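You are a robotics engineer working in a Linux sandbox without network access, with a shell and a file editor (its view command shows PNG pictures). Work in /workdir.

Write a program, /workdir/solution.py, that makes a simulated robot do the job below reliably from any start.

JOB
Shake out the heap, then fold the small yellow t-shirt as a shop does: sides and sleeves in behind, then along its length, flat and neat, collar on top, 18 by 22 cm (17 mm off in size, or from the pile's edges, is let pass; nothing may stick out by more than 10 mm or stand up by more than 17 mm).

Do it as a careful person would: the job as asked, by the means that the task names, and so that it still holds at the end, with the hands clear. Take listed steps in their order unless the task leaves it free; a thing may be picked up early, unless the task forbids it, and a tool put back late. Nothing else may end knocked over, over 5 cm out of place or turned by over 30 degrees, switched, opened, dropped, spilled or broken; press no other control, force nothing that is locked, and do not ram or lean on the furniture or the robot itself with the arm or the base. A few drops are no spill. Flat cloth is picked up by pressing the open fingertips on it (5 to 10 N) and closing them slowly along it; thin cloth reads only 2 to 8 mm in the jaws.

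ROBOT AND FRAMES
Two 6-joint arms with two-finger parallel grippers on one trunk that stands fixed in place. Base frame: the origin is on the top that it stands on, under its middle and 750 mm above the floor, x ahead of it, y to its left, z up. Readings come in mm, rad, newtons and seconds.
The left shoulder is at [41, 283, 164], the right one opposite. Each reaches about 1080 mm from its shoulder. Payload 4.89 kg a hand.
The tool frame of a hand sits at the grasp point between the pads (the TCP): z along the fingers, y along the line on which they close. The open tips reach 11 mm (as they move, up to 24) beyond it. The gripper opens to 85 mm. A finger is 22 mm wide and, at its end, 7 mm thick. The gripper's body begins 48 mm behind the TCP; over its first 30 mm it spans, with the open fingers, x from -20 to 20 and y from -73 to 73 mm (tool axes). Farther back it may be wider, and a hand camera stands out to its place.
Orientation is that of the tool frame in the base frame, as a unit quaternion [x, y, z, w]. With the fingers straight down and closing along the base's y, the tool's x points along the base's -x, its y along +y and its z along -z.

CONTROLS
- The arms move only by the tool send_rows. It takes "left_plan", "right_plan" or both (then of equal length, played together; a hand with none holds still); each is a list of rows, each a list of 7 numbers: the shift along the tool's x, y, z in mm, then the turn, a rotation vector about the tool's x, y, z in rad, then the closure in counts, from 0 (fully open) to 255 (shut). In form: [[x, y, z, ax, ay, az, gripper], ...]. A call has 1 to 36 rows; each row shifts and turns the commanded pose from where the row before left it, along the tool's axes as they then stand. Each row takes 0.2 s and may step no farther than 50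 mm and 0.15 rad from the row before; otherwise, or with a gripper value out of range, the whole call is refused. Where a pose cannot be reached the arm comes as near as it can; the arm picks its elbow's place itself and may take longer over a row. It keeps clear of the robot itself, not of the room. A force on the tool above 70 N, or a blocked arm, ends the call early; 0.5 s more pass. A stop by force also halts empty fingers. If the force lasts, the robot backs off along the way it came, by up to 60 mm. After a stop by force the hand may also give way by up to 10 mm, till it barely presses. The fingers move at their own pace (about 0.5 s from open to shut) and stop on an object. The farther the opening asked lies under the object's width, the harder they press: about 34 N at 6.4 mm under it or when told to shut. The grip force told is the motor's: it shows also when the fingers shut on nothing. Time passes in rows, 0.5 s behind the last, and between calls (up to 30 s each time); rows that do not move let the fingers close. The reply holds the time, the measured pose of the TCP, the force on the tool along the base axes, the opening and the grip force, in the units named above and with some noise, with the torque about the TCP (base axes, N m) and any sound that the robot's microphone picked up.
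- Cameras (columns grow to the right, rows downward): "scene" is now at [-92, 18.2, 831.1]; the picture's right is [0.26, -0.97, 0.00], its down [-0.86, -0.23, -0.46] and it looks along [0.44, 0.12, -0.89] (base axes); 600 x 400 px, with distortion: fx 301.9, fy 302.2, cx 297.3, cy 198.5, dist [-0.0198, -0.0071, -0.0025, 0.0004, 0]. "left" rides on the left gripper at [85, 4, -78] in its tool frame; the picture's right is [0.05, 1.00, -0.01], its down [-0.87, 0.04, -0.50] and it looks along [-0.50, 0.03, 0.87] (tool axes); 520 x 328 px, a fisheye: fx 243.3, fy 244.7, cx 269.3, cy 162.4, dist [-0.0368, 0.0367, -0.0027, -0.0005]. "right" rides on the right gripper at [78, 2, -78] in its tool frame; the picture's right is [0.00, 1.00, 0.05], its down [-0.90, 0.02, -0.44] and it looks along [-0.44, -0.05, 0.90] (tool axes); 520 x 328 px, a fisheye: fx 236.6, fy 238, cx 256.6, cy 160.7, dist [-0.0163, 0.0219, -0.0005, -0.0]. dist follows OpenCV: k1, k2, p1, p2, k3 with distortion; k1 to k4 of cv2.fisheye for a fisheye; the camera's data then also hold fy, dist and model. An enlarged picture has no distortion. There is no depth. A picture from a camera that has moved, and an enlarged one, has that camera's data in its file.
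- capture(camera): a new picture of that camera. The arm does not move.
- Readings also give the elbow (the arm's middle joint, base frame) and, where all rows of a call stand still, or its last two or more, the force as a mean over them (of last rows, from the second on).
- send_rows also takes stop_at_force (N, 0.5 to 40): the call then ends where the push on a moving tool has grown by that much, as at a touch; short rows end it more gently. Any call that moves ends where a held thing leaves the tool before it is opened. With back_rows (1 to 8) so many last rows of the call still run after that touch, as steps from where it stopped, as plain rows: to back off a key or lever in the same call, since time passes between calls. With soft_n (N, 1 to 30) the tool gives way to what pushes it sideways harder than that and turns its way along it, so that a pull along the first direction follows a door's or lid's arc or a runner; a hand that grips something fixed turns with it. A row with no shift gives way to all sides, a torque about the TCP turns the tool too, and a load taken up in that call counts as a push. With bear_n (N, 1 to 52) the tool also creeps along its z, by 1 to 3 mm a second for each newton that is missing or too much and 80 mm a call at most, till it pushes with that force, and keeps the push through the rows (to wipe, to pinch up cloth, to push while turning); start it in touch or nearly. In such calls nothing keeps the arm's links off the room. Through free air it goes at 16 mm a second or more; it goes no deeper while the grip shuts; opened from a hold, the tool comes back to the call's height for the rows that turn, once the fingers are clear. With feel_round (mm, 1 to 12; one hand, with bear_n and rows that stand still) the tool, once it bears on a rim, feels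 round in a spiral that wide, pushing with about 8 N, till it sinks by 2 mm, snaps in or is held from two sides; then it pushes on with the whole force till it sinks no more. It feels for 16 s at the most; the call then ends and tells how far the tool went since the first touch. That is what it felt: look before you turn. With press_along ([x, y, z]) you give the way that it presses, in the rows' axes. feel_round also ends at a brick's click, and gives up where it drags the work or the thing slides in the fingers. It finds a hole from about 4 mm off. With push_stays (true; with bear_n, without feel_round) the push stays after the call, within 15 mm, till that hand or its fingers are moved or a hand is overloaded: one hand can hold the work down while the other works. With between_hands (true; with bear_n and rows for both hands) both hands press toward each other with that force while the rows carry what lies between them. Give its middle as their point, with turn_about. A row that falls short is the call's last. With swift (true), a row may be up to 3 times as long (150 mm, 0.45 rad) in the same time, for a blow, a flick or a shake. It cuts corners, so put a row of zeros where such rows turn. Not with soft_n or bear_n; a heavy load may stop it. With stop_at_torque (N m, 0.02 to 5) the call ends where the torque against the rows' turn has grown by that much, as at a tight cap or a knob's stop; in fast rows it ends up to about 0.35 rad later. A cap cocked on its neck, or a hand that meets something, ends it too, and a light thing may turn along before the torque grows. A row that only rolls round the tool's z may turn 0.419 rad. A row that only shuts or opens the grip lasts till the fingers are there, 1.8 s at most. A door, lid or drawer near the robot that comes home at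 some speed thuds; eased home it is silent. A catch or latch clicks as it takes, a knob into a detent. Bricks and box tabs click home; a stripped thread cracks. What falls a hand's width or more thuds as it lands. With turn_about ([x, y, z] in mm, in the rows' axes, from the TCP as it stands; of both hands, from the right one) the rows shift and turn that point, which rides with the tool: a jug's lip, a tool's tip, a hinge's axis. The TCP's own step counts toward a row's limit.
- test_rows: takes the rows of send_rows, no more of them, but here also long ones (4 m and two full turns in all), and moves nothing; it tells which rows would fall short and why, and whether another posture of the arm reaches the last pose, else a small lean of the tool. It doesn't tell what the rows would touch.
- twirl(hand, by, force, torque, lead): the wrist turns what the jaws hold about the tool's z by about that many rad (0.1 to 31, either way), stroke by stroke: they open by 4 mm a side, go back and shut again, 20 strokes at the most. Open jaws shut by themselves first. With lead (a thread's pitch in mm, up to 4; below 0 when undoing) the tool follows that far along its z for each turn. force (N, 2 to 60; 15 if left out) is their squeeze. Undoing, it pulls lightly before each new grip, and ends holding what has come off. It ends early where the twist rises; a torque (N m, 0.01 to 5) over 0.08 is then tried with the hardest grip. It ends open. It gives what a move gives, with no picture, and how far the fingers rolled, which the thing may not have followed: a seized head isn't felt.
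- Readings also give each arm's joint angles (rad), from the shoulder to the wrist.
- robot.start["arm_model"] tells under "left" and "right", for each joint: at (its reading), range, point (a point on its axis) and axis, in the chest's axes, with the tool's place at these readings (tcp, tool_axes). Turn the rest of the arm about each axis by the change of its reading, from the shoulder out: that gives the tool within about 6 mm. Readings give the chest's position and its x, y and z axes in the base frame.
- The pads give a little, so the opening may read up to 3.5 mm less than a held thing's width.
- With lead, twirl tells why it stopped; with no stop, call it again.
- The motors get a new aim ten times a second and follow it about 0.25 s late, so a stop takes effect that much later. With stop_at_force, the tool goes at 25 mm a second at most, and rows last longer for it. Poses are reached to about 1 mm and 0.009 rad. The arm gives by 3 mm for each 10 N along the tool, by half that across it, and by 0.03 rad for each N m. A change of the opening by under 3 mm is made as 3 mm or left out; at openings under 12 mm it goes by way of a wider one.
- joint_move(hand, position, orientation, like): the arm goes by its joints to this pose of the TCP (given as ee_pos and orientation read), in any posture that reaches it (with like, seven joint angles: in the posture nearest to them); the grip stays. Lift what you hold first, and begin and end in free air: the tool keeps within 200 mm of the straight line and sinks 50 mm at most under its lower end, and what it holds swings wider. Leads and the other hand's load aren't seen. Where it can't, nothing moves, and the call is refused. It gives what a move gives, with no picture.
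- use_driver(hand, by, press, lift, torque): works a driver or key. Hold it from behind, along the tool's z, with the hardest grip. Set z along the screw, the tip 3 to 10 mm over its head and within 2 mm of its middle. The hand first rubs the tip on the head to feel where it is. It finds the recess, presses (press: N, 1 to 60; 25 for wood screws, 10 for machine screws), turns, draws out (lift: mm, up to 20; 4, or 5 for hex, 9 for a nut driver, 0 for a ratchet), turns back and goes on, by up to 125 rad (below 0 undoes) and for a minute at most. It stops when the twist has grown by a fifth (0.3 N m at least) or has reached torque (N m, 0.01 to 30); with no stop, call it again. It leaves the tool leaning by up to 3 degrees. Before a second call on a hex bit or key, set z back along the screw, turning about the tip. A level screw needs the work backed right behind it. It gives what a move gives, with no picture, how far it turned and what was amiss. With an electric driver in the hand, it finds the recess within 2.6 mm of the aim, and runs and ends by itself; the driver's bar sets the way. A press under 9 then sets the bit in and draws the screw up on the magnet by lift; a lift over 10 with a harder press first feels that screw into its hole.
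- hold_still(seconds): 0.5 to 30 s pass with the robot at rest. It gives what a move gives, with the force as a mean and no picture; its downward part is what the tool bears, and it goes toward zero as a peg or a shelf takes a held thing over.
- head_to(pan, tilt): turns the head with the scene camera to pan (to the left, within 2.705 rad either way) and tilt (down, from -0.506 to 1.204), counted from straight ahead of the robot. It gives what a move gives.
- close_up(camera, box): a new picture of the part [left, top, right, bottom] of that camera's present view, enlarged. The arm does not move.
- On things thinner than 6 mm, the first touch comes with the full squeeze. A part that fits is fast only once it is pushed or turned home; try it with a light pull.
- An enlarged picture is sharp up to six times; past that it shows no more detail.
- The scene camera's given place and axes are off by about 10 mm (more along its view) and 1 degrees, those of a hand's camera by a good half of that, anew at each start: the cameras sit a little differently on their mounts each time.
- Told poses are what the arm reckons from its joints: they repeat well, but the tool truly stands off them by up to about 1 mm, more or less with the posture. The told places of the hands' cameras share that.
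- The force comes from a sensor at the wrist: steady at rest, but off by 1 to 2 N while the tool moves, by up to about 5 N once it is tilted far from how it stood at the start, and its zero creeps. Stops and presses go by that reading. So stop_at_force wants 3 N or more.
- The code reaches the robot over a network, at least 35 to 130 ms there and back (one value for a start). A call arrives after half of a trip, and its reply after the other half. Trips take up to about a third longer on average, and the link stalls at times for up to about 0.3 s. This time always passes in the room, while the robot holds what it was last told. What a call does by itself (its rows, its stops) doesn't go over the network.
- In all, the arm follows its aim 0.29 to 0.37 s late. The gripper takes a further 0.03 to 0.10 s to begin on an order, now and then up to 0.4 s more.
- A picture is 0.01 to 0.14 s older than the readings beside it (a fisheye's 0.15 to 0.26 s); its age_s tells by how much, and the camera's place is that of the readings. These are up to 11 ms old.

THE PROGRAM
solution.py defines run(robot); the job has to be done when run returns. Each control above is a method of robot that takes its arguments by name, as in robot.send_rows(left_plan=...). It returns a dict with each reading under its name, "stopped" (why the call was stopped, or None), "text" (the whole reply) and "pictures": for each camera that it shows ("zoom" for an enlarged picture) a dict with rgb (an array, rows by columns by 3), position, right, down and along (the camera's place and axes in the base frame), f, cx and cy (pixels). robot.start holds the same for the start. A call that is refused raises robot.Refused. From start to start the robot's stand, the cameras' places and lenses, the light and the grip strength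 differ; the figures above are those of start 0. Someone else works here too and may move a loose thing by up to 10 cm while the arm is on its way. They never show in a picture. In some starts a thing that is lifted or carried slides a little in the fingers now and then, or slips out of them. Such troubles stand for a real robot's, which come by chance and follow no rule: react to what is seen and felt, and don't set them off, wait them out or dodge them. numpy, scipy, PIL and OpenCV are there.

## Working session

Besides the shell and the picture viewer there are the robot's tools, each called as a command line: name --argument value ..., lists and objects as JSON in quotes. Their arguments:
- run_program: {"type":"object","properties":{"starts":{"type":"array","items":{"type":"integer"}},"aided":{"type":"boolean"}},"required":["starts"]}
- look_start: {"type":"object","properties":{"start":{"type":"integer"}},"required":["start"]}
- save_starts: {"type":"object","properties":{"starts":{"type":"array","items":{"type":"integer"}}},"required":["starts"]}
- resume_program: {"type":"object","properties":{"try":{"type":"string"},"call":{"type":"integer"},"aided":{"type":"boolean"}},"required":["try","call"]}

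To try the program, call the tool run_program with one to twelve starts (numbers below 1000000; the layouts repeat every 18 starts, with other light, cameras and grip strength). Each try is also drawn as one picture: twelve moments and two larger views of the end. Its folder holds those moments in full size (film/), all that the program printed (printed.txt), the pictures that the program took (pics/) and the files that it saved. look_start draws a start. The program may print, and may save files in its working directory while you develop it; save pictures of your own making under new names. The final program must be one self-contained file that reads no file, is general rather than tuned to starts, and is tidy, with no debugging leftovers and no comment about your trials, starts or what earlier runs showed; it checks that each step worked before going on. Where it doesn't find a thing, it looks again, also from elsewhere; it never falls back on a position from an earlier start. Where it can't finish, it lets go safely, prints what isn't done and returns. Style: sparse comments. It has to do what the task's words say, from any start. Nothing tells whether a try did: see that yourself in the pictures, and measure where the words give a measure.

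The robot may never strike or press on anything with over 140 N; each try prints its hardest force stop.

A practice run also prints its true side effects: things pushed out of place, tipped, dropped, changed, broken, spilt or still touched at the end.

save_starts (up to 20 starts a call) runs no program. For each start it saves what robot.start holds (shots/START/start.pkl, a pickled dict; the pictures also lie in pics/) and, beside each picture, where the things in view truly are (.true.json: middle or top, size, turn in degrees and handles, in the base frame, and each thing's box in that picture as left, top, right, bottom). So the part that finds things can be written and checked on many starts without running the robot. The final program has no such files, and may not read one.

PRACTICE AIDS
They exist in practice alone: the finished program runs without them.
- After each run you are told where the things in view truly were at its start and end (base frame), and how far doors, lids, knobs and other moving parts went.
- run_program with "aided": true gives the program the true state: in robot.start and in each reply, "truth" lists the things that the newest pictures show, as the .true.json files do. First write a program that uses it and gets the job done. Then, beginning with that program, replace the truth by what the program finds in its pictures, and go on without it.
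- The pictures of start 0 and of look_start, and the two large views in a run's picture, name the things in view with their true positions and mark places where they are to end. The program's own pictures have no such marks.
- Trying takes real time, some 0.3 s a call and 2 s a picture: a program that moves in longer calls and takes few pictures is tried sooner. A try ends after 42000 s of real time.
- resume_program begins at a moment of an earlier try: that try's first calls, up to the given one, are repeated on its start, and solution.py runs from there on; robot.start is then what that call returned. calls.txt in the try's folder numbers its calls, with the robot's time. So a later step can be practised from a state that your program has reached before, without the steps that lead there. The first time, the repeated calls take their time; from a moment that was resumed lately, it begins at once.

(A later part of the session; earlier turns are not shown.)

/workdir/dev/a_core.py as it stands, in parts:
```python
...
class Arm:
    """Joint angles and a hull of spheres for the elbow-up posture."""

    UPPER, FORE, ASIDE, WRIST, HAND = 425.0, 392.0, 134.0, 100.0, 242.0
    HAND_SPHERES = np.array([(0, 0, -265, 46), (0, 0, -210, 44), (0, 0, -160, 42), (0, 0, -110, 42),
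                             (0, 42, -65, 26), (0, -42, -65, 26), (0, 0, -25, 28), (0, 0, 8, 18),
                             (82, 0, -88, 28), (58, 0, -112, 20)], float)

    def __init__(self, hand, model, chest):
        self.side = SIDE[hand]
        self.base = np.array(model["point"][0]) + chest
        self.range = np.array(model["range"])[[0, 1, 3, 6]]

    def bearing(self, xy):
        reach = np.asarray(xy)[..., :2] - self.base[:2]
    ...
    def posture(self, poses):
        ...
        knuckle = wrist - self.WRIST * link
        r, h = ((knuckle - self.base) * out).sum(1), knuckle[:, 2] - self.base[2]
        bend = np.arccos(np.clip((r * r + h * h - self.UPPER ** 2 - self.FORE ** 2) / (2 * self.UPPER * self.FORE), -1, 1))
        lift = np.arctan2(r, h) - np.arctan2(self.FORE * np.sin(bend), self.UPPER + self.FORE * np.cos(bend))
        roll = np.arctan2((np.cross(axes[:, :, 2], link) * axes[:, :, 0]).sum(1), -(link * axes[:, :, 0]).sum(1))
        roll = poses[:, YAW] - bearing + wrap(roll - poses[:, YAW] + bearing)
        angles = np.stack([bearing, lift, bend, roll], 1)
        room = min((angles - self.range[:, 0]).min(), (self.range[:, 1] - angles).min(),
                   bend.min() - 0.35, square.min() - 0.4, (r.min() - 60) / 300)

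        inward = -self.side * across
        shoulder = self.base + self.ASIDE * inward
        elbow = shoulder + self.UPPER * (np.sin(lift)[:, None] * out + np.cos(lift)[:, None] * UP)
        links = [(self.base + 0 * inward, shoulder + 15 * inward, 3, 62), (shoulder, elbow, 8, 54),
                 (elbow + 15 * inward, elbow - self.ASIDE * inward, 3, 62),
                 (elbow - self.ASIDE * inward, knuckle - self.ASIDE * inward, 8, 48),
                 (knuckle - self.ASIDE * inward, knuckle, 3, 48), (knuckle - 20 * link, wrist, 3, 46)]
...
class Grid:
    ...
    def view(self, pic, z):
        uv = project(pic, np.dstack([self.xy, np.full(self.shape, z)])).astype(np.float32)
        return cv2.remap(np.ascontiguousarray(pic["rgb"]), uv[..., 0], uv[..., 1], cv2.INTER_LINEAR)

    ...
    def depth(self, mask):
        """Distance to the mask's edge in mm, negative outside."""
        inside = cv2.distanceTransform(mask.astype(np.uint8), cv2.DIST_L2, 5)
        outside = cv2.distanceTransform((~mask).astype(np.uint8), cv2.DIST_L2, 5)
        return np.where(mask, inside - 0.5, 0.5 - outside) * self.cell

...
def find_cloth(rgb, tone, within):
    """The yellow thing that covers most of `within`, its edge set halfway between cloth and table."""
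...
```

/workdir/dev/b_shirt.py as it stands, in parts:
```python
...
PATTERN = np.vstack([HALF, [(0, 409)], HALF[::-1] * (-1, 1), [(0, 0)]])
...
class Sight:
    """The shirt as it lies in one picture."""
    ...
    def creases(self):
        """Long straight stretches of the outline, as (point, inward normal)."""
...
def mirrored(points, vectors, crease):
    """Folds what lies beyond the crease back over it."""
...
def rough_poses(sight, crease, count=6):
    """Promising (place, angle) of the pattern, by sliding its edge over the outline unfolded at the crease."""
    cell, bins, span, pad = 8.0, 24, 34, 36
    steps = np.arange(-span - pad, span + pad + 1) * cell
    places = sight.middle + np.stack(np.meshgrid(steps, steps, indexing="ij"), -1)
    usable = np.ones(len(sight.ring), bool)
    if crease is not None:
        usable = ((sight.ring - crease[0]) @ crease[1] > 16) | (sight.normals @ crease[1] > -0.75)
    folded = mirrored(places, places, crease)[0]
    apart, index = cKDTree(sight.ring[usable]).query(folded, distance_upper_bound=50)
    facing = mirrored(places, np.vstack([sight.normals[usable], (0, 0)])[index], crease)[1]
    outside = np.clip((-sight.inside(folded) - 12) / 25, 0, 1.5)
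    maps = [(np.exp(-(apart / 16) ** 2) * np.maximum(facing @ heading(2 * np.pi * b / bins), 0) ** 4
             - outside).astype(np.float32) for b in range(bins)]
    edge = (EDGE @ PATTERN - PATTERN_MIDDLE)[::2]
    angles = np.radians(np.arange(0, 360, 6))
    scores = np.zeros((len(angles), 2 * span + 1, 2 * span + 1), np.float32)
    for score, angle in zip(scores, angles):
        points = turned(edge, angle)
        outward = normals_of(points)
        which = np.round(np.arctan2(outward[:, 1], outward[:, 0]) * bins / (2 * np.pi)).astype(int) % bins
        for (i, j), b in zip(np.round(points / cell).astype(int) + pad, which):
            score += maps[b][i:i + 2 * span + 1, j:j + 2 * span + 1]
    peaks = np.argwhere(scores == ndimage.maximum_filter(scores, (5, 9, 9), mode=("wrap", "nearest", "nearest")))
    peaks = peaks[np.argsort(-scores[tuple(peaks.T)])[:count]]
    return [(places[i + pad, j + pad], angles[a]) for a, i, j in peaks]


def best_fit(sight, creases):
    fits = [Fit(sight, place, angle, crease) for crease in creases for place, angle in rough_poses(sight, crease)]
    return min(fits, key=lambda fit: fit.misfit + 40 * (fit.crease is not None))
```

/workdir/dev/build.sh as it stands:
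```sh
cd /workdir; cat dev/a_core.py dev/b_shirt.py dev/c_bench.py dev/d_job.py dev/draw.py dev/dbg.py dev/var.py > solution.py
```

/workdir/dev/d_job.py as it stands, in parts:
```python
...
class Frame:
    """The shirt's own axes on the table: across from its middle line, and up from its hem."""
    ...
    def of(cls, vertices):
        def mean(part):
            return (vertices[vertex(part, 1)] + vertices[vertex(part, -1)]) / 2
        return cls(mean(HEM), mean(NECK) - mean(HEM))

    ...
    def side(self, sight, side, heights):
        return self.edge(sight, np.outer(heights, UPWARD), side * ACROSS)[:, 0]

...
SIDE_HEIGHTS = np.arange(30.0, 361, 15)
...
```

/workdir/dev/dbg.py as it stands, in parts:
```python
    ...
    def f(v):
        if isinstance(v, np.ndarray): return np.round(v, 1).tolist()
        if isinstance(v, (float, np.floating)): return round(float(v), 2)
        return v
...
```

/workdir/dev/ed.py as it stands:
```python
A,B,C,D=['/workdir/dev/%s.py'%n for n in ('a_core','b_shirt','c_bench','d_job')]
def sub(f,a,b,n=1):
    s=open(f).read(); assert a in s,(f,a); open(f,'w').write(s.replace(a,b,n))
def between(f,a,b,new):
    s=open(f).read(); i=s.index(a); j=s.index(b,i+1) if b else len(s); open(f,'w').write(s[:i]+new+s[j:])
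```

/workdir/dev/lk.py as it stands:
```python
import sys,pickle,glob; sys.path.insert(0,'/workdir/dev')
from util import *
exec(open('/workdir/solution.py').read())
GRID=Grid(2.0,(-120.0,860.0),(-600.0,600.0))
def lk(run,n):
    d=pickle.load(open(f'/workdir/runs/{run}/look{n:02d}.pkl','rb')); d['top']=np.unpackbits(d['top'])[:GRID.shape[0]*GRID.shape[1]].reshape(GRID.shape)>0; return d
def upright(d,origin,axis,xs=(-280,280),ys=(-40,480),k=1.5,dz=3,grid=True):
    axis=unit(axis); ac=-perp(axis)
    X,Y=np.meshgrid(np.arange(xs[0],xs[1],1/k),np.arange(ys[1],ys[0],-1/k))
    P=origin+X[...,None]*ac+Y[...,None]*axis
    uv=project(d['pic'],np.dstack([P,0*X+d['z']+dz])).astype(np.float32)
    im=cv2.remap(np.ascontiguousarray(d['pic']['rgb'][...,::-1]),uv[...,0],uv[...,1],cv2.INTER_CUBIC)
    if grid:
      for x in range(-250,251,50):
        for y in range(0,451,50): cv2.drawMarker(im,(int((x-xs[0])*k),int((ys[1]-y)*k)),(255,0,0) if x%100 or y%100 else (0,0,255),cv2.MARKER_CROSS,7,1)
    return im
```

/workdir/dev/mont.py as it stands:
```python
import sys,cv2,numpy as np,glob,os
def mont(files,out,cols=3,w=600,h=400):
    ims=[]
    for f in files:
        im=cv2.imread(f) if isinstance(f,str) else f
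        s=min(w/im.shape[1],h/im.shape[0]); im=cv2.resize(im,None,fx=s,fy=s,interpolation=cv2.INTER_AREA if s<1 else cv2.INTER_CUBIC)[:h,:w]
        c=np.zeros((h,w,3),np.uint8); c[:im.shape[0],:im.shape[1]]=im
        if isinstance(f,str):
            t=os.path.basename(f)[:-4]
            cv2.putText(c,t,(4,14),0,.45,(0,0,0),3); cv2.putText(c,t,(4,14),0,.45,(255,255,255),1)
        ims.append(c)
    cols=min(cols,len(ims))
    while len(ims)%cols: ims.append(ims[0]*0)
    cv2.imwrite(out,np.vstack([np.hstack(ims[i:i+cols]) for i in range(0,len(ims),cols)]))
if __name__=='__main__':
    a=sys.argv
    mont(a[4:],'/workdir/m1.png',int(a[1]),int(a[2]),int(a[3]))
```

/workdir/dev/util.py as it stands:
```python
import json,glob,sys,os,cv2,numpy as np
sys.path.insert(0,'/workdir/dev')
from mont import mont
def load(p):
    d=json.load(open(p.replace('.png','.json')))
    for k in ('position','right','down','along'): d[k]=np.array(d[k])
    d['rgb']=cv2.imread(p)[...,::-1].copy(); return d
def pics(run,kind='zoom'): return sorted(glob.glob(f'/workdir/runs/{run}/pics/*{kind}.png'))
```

run_program --starts '[0,3,6,8,9,11]' --aided true

```text
start 0: the program ran to its end; ended at 186 s after 85 calls; force stops 0; side effects: none; picture: runs/010_start0/film.png
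truly, at the start (base frame, mm): small yellow t-shirt middle [333.0, 21.0, 22.0], its own corners (two of the hem, then the upper outer ends) [[409.0, 45.0, -8.0], [341.0, 18.0, -9.0], [262.0, 104.0, -9.0], [405.0, -40.0, -9.0]], the middle of its top edge [247.0, 22.0, -5.0], 21% lying open
truly, at the end (base frame, mm): small yellow t-shirt middle [308.0, -70.0, -3.0], its own corners (two of the hem, then the upper outer ends) [[293.0, -317.0, -1.0], [54.0, -137.0, -7.0], [215.0, 171.0, 2.0], [498.0, -174.0, -9.0]], the middle of its top edge [433.0, 60.0, -4.0], 88% lying open

start 3: the program ran to its end; ended at 146 s after 77 calls; force stops 0; side effects: none; picture: runs/010_start3/film.png
truly, at the start (base frame, mm): small yellow t-shirt middle [361.0, -33.0, 29.0], its own corners (two of the hem, then the upper outer ends) [[410.0, -25.0, -1.0], [398.0, -14.0, -1.0], [306.0, 44.0, -1.0], [446.0, -38.0, -1.0]], the middle of its top edge [346.0, -34.0, 3.0], 18% lying open
truly, at the end (base frame, mm): small yellow t-shirt middle [336.0, -8.0, 3.0], its own corners (two of the hem, then the upper outer ends) [[155.0, 211.0, 2.0], [366.0, 46.0, -1.0], [332.0, -289.0, 11.0], [471.0, 162.0, 5.0]], the middle of its top edge [489.0, -85.0, -1.0], 69% lying open

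start 6: the program ran to its end; ended at 190 s after 89 calls; force stops 0; side effects: none; picture: runs/010_start6/film.png
truly, at the start (base frame, mm): small yellow t-shirt middle [352.0, 19.0, 24.0], its own corners (two of the hem, then the upper outer ends) [[292.0, -31.0, -6.0], [344.0, 19.0, -6.0], [451.0, -30.0, -7.0], [263.0, 49.0, -7.0]], the middle of its top edge [433.0, 51.0, -3.0], 20% lying open
truly, at the end (base frame, mm): small yellow t-shirt middle [332.0, 0.0, -2.0], its own corners (two of the hem, then the upper outer ends) [[115.0, -144.0, -3.0], [387.0, -250.0, -6.0], [549.0, -5.0, -7.0], [244.0, 111.0, 14.0]], the middle of its top edge [392.0, 167.0, -6.0], 87% lying open

start 8: the program ran to its end; ended at 177 s after 84 calls; force stops 0; side effects: none; picture: runs/010_start8/film.png
truly, at the start (base frame, mm): small yellow t-shirt middle [402.0, 53.0, 20.0], its own corners (two of the hem, then the upper outer ends) [[395.0, -6.0, -4.0], [418.0, 32.0, 13.0], [480.0, -12.0, -7.0], [273.0, 41.0, -7.0]], the middle of its top edge [456.0, 66.0, -7.0], 21% lying open
truly, at the end (base frame, mm): small yellow t-shirt middle [334.0, -16.0, -3.0], its own corners (two of the hem, then the upper outer ends) [[98.0, -132.0, -7.0], [366.0, -263.0, -7.0], [585.0, -64.0, 0.0], [195.0, 160.0, 5.0]], the middle of its top edge [430.0, 143.0, -6.0], 92% lying open

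start 9: the program ran to its end; ended at 173 s after 82 calls; force stops 0; side effects: none; picture: runs/010_start9/film.png
truly, at the start (base frame, mm): small yellow t-shirt middle [420.0, 11.0, 25.0], its own corners (two of the hem, then the upper outer ends) [[497.0, 19.0, -3.0], [438.0, 34.0, -3.0], [376.0, 88.0, -3.0], [469.0, -80.0, -4.0]], the middle of its top edge [327.0, 19.0, 1.0], 21% lying open
truly, at the end (base frame, mm): small yellow t-shirt middle [361.0, 0.0, 1.0], its own corners (two of the hem, then the upper outer ends) [[546.0, 182.0, -3.0], [264.0, 222.0, -3.0], [112.0, -13.0, 2.0], [553.0, -183.0, 3.0]], the middle of its top edge [301.0, -171.0, -3.0], 89% lying open

start 11: the program ran to its end; ended at 177 s after 83 calls; force stops 0; side effects: none; picture: runs/010_start11/film.png
truly, at the start (base frame, mm): small yellow t-shirt middle [307.0, 24.0, 23.0], its own corners (two of the hem, then the upper outer ends) [[380.0, -1.0, -5.0], [340.0, 43.0, -5.0], [305.0, 100.0, -6.0], [327.0, -75.0, -6.0]], the middle of its top edge [230.0, 68.0, -4.0], 20% lying open
truly, at the end (base frame, mm): small yellow t-shirt middle [382.0, 137.0, -1.0], its own corners (two of the hem, then the upper outer ends) [[166.0, 279.0, 7.0], [416.0, 394.0, 14.0], [641.0, 121.0, 2.0], [303.0, 17.0, -6.0]], the middle of its top edge [456.0, -37.0, -3.0], 88% lying open
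```

```bash
cd /workdir; for s in 0 3 6 8 9 11; do echo == $s; grep -e SETB -e Error -e front -e 'side lay' -e half -e span -e File runs/010_start$s/log.txt | cut -c1-130; done; python3 dev/mont.py 8 240 240 runs/010_start{0,6,8,9,11,3}/v*.jpg
```

```text
== 0
[ 55.3| 312] span 488.4 False
[ 77.1| 509] span 342.1 309.89
[ 79.2| 537] front 0
[ 79.2| 540] side lay 19.29 [574.8, -8.5] 1.57 [1.0, -0.0] 0.7 [459.1, -217.2] [-0.3, 1.0]
[ 93.7| 704] half 127.15 crease [310, 310, 310, 310, 310, 310, 310, 310, 310, 310, 310, 310, 310, 310, 310, 310, 310, 310, 310, 31
[105.1| 829] span 355.63 309.89
[128.5|1069] span 525.43 464.75
[151.9|1349] span 358.14 309.89
[174.7|1605] span 376.43 309.89
== 3
[ 51.0| 307] span 495.74 False
[ 71.9| 495] span 444.97 399.18
[ 93.7| 710] span 381.3 309.89
[109.7| 865] SETBACK the left hand holds no cloth clock: 109.7|left_ee_pos: [215.1, 117.7, 24.0]|left_orientation: [0.844, 0.537, 
[124.8| 999] span 527.27 464.75
[131.4|1088] SETBACK the left hand fell short of its aim clock: 131.4|left_ee_pos: [160.6, 204.8, 49.7]|left_orientation: [0.836, 
[140.8|1156] SETBACK the left hand holds no cloth clock: 140.8|left_ee_pos: [163.0, 181.3, 25.6]|left_orientation: [-0.388, 0.916,
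== 6
[ 50.9| 301] span 503.34 False
[ 57.6| 384] SETBACK the left hand fell short of its aim clock: 57.6|left_ee_pos: [376.4, 245.6, 51.8]|left_orientation: [0.834, 0
[ 72.1| 514] span 320.5 309.89
[ 74.2| 543] front 0
[ 74.2| 550] side lay 15.01 [532.2, 112.0] 2.55 [0.6, 0.8] 0.7 [294.5, 132.8] [0.6, -0.8]
[ 92.4| 780] half 270.23 crease [310, 310, 310, 310, 310, 310, 310, 310, 310, 310, 310, 310, 310, 310, 310, 310, 310, 310, 310, 31
[102.4| 889] span 270.46 309.89
[104.4| 913] front 1236
[104.4| 917] side lay 2.46 [188.8, -114.2] 1.85 [-1.0, -0.3] 0.7 [242.5, 118.3] [0.5, -0.8]
[114.1|1018] SETBACK the left hand fell short of its aim clock: 114.1|left_ee_pos: [153.0, 19.7, 29.5]|left_orientation: [0.603, 0
[133.9|1262] span 508.1 443.24
[155.3|1553] span 352.7 309.89
[162.5|1642] SETBACK the left hand fell short of its aim clock: 162.5|left_ee_pos: [226.3, 151.0, 34.4]|left_orientation: [0.794, 
[178.4|1755] span 357.27 305.23
== 8
[ 53.6| 325] span 506.97 False
[ 75.8| 527] span 367.5 309.89
[ 97.5| 726] span 368.23 309.89
[104.8| 811] SETBACK the left hand fell short of its aim clock: 104.8|left_ee_pos: [232.4, 173.9, 34.7]|left_orientation: [0.793, 
[120.6| 952] span 355.54 309.89
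[142.8|1183] span 333.73 305.23
[150.3|1320] SETBACK the left hand fell short of its aim clock: 150.3|left_ee_pos: [180.2, 158.1, 32.8]|left_orientation: [0.749, 
[165.5|1508] span 356.1 305.23
== 9
[ 55.4| 347] span 457.3 False
[ 76.1| 521] span 368.93 309.89
[ 97.7| 766] span 365.17 309.89
[120.2|1061] span 346.96 305.23
[142.4|1356] span 384.16 309.89
[163.3|1611] span 377.44 305.23
== 11
[ 53.1| 317] span 481.37 False
[ 77.3| 505] span 387.33 309.89
[ 84.4| 578] SETBACK the left hand fell short of its aim clock: 84.4|left_ee_pos: [145.1, 211.9, 58.5]|left_orientation: [0.542, 0
[ 99.6| 720] span 365.87 309.89
[122.3| 962] span 374.1 309.89
[144.3|1179] span 530.0 464.75
[166.0|1447] span 359.27 309.89
```

View /workdir/m1.png

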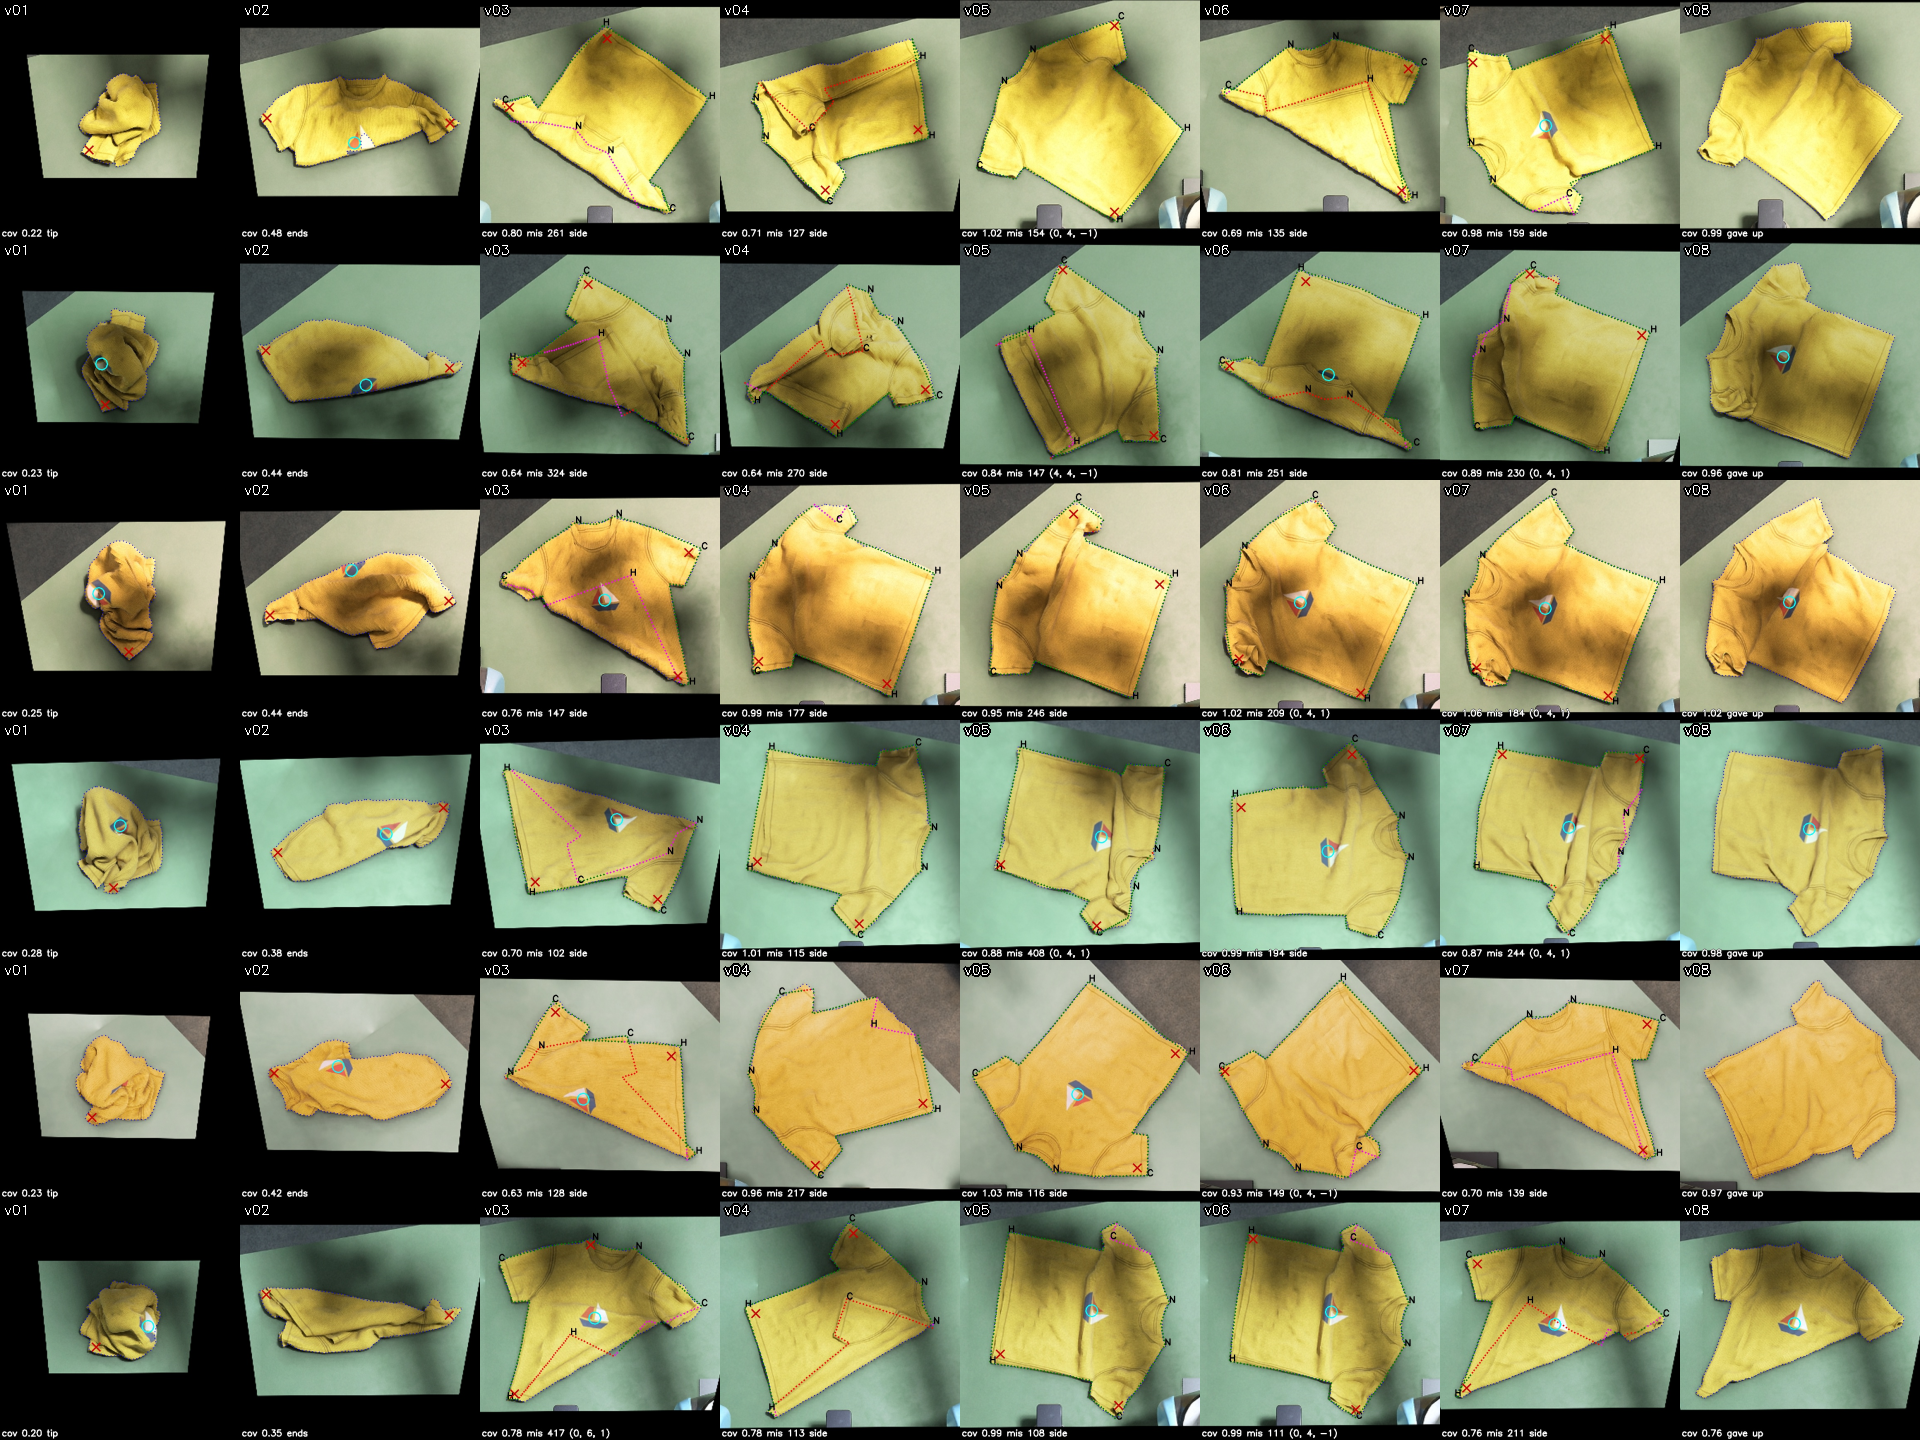

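```bash
cd /workdir; grep -h -B2 -e "holds no" runs/010_start3/log.txt | cut -c1-330; grep -h -B1 "fell short" runs/010_start*/log.txt | python3 -c "
import sys
for l in sys.stdin:
    if 'SETB' in l: print([p for p in l.split('|') if p.startswith(('left_ee','left_ft','left_j','right_ee','right_ft','right_j')) or 'short by' in p or 'reach' in p])
    elif l[0]=='[': print(l[:100].strip())
"; cat > /tmp/a.py <<'E'
exec(open('/workdir/dev/lk.py').read())
d=lk('010_start0',4); rgb=GRID.view(d['pic'],d['z']+3); s=Sight(GRID,rgb,find_cloth(rgb,d['tone'],d['top'])); f=best_fit(s,[None]+s.creases()); F=Frame.of(f.flat)
print(F.origin,F.axis,F.side(s,1,SIDE_HEIGHTS),F.side(s,-1,SIDE_HEIGHTS),s.depth.dtype)
mont([upright(d,F.origin,F.axis)]+sorted(glob.glob('runs/010_start0/pics/*_left.png'))[1:2]+sorted(glob.glob('runs/010_start0/pics/*_right.png'))[1:2],'m1.png',3,640,600)
E
python3 /tmp/a.py
```

```text
[108.1| 840] down l [199.9, 124.3, 27.3] F[-0.2, 0.3, 0.8] w35.6 r [78.6, -156.6, 28.4] F[-0.3, -0.6, 0.4] w34.5 
[109.7| 865] pinched l [215.1, 117.7, 24.0] F[-1.4, 0.7, 3.8] w0.4 r [93.4, -163.1, 25.7] F[-2.3, 0.3, 6.8] w2.3 
[109.7| 865] SETBACK the left hand holds no cloth clock: 109.7|left_ee_pos: [215.1, 117.7, 24.0]|left_orientation: [0.844, 0.537, -0.003, 0.0]|left_ft_force: [-1.4, 0.7, 3.8]|left_moment: [-0.08, -0.04, 0.01]|left_width: 0.4|left_gripper_force: 13.8|left_joint angles: [0.688, -0.024, 0.0, 2.562, 2.534, 1.566, -1.323]|left_elbow:
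--
[139.2|1128] down l [150.8, 192.2, 27.7] F[-0.2, 0.0, 1.6] w37.2 r [467.9, 173.9, 26.0] F[0.5, -0.2, 0.4] w36.4 
[140.8|1156] pinched l [163.0, 181.3, 25.6] F[-0.8, 0.4, 2.4] w0.0 r [466.7, 158.6, 24.1] F[-0.1, 1.5, 5.3] w2.9 
[140.8|1156] SETBACK the left hand holds no cloth clock: 140.8|left_ee_pos: [163.0, 181.3, 25.6]|left_orientation: [-0.388, 0.916, 0.039, 0.09]|left_ft_force: [-0.8, 0.4, 2.4]|left_moment: [0.0, -0.03, 0.02]|left_width: 0.0|left_gripper_force: 7.5|left_joint angles: [0.824, -0.197, 0.0, 2.709, 2.501, 1.768, 1.625]|left_elbow: [-
[ 79.4| 526] lay 28.33 [174.1, 10.6] 1.99 [-0.9, -0.4]
['left_ee_pos: [145.1, 211.9, 58.5]', 'left_ft_force: [1.3, -1.9, 0.1]', 'left_joint angles: [0.766, -0.552, 0.0, 2.77, 2.286, 1.751, -0.391]', "left hand out of reach, approached as far as the arm can: row 21 (row 21: the arm would meet the robot's body; short by 7.0 mm and 0.0 rad)", 'right_ee_pos: [296.4, -146.0, 53.6]', 'right_ft_force: [-0.2, 0.9, 0.2]', 'right_joint angles: [0.487, -0.094, 0.0, 2.599, 2.695, 1.581, -1.506]']
[126.9|1027] lay 31.93 [237.8, -48.2] 1.99 [-0.9, -0.4]
['left_ee_pos: [160.6, 204.8, 49.7]', 'left_ft_force: [0.8, -1.2, 0.7]', 'left_joint angles: [0.749, -0.449, 0.0, 2.773, 2.403, 1.758, 2.735]', "left hand out of reach, approached as far as the arm can: row 18 (row 18: the arm would meet the robot's body; short by 24.0 mm and 0.0 rad)", 'right_ee_pos: [352.7, -285.1, 40.3]', 'right_ft_force: [0.7, 1.6, -0.1]', 'right_joint angles: [-0.077, -0.201, 0.0, 2.73, 2.705, 1.475, -2.058]']
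[ 52.9| 327] lay 31.66 [229.6, 35.8] 1.15 [-0.9, 0.4]
['left_ee_pos: [376.4, 245.6, 51.8]', 'left_ft_force: [0.8, -2.0, 0.2]', 'left_joint angles: [0.077, -0.11, 0.0, 2.616, 2.691, 1.506, -1.904]', 'right_ee_pos: [177.2, -216.2, 57.8]', 'right_ft_force: [1.8, 1.4, -0.2]', 'right_joint angles: [0.637, -0.518, 0.0, 2.772, 2.347, 1.737, -0.525]', "right hand out of reach, approached as far as the arm can: row 18 (row 18: the arm would meet the robot's body; short by 8.0 mm and 0.0 rad)"]
[104.4| 917] side lay 2.46 [188.8, -114.2] 1.85 [-1.0, -0.3] 0.7 [242.5, 118.3] [0.5, -0.8]
['left_ee_pos: [153.0, 19.7, 29.5]', 'left_ft_force: [1.0, -2.0, 0.2]', 'left_joint angles: [1.018, 0.131, 0.0, 2.368, 2.496, 1.581, -0.278]', 'right_ee_pos: [232.9, -244.9, 33.4]', 'right_ft_force: [0.3, 1.8, 0.1]', 'right_joint angles: [0.218, -0.408, 0.0, 2.77, 2.361, 1.573, -1.63]', "right hand out of reach, approached as far as the arm can: row 24 (row 24: the arm would meet the robot's body; short by 7.0 mm and 0.0 rad)"]
[157.3|1577] lay 30.7 [168.6, -16.0] 1.29 [-1.0, 0.3]
['left_ee_pos: [226.3, 151.0, 34.4]', 'left_ft_force: [1.3, -2.3, -0.1]', 'left_joint angles: [0.637, -0.136, 0.0, 2.719, 2.775, 1.642, -1.216]', 'right_ee_pos: [161.4, -196.3, 49.4]', 'right_ft_force: [0.6, 0.9, 0.0]', 'right_joint angles: [0.757, -0.431, 0.0, 2.775, 2.449, 1.74, 2.599]', "right hand out of reach, approached as far as the arm can: row 22 (row 22: the arm would meet the robot's body; short by 37.0 mm and 0.0 rad)"]
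[ 99.5| 754] lay 31.26 [174.1, -1.6] 1.29 [-1.0, 0.3]
['left_ee_pos: [232.4, 173.9, 34.7]', 'left_ft_force: [0.1, -1.7, -0.2]', 'left_joint angles: [0.55, -0.197, 0.0, 2.759, 2.754, 1.628, -1.3]', 'right_ee_pos: [138.2, -183.3, 36.2]', 'right_ft_force: [0.9, 1.7, 0.0]', 'right_joint angles: [0.887, -0.328, 0.0, 2.777, 2.531, 1.758, -0.417]', "right hand out of reach, approached as far as the arm can: row 22 (row 22: the arm would meet the robot's body; short by 5.0 mm and 0.0 rad)"]
[144.9|1221] lay 17.11 [146.1, -7.2] 1.43 [-1.0, 0.1]
['left_ee_pos: [180.2, 158.1, 32.8]', 'left_ft_force: [0.1, -0.8, -0.1]', 'left_joint angles: [0.768, -0.204, 0.0, 2.761, 2.723, 1.691, -0.948]', 'right_ee_pos: [137.4, -176.9, 35.7]', 'right_ft_force: [1.0, 1.2, 0.8]', 'right_joint angles: [0.892, -0.314, 0.0, 2.779, 2.564, 1.744, -0.553]', "right hand out of reach, approached as far as the arm can: row 23 (row 23: the arm would meet the robot's body; short by 6.0 mm and 0.0 rad)"]
[ 642.8934004  -143.38540571] [-0.29497696  0.95550436] [400.5 400.5 400.5 400.5 400.5 400.5 400.5 400.5 400.5 400.5 400.5 400.5
 400.5 400.5 400.5 400.5 400.5 400.5 400.5 400.5 400.5 400.5 400.5] [-339.5 -337.5 -337.5 -336.5 -334.5 -333.5 -332.5 -330.5 -330.5 -331.5
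 -331.5 -328.5 -328.5 -328.5 -360.5 -381.5 -394.5 -400.5 -400.5 -398.5
 -371.5 -351.5 -319.5] float32
```

View /workdir/m1.png

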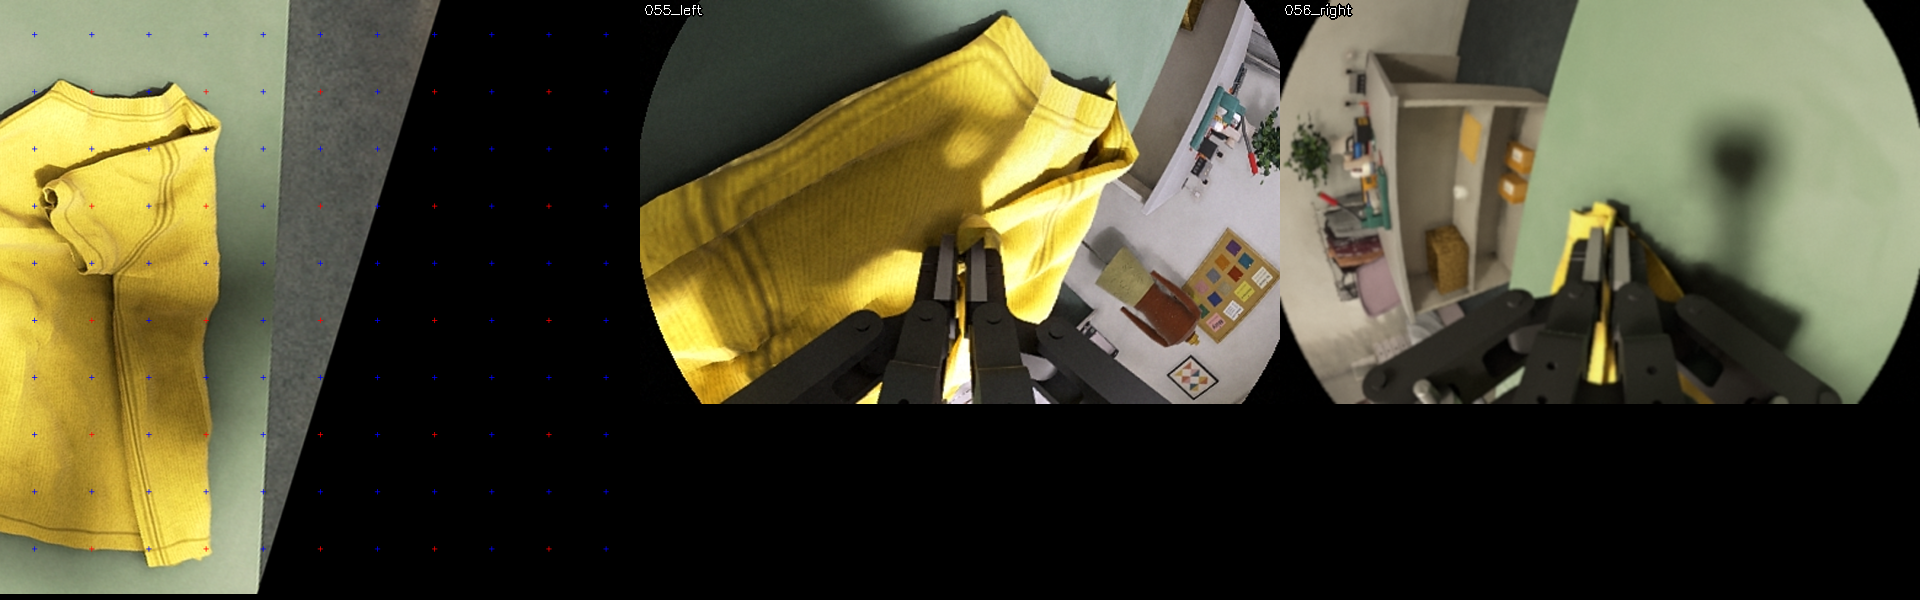

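```bash
cd /workdir; python3 - <<'E'
exec(open('/workdir/dev/ed.py').read())
sub(B,'''    peaks = np.argwhere(scores ==''','''    scores -= 100 * mirrored(places, places, crease)[2][pad:-pad, pad:-pad]
    peaks = np.argwhere(scores ==''')
sub(A,'''        self.range = np.array(model["range"])[[0, 1, 3, 6]]
''','''        self.range = np.array(model["range"])[[0, 1, 3, 6]]
        self.range[2] = self.BEND
''')
sub(A,'''    HAND_SPHERES =''','''    BEND = (0.35, 2.8)
    HAND_SPHERES =''')
sub(A,'bend.min() - 0.35, square','square')
E
sh dev/build.sh; cat >> dev/lk.py <<'E'
def see(run,n,dz=3):
    d=lk(run,n); rgb=GRID.view(d['pic'],d['z']+dz); return d,Sight(GRID,rgb,find_cloth(rgb,d['tone'],d['top']))
def upx(p,xs=(-280,280),ys=(-40,480),k=1.5): p=np.asarray(p,float); return np.round(np.stack([(p[...,0]-xs[0])*k,(ys[1]-p[...,1])*k],-1)).astype(np.int32)
E
cat > /tmp/a.py <<'E'
exec(open('/workdir/dev/lk.py').read())
ims=[]
for run,n in (('010_start11',5),('010_start9',4),('010_start0',5),('010_start0',6),('010_start3',5),('010_start8',4)):
    d,s=see(run,n); f=best_fit(s,[None]+s.creases()); F=Frame.of(f.flat); im=upright(d,F.origin,F.axis)
    cv2.polylines(im,[upx(PATTERN)],True,(255,255,255),1); ims.append(im)
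mont(ims,'m1.png',3,640,594)
E
python3 /tmp/a.py
```

```text
(no output)
```

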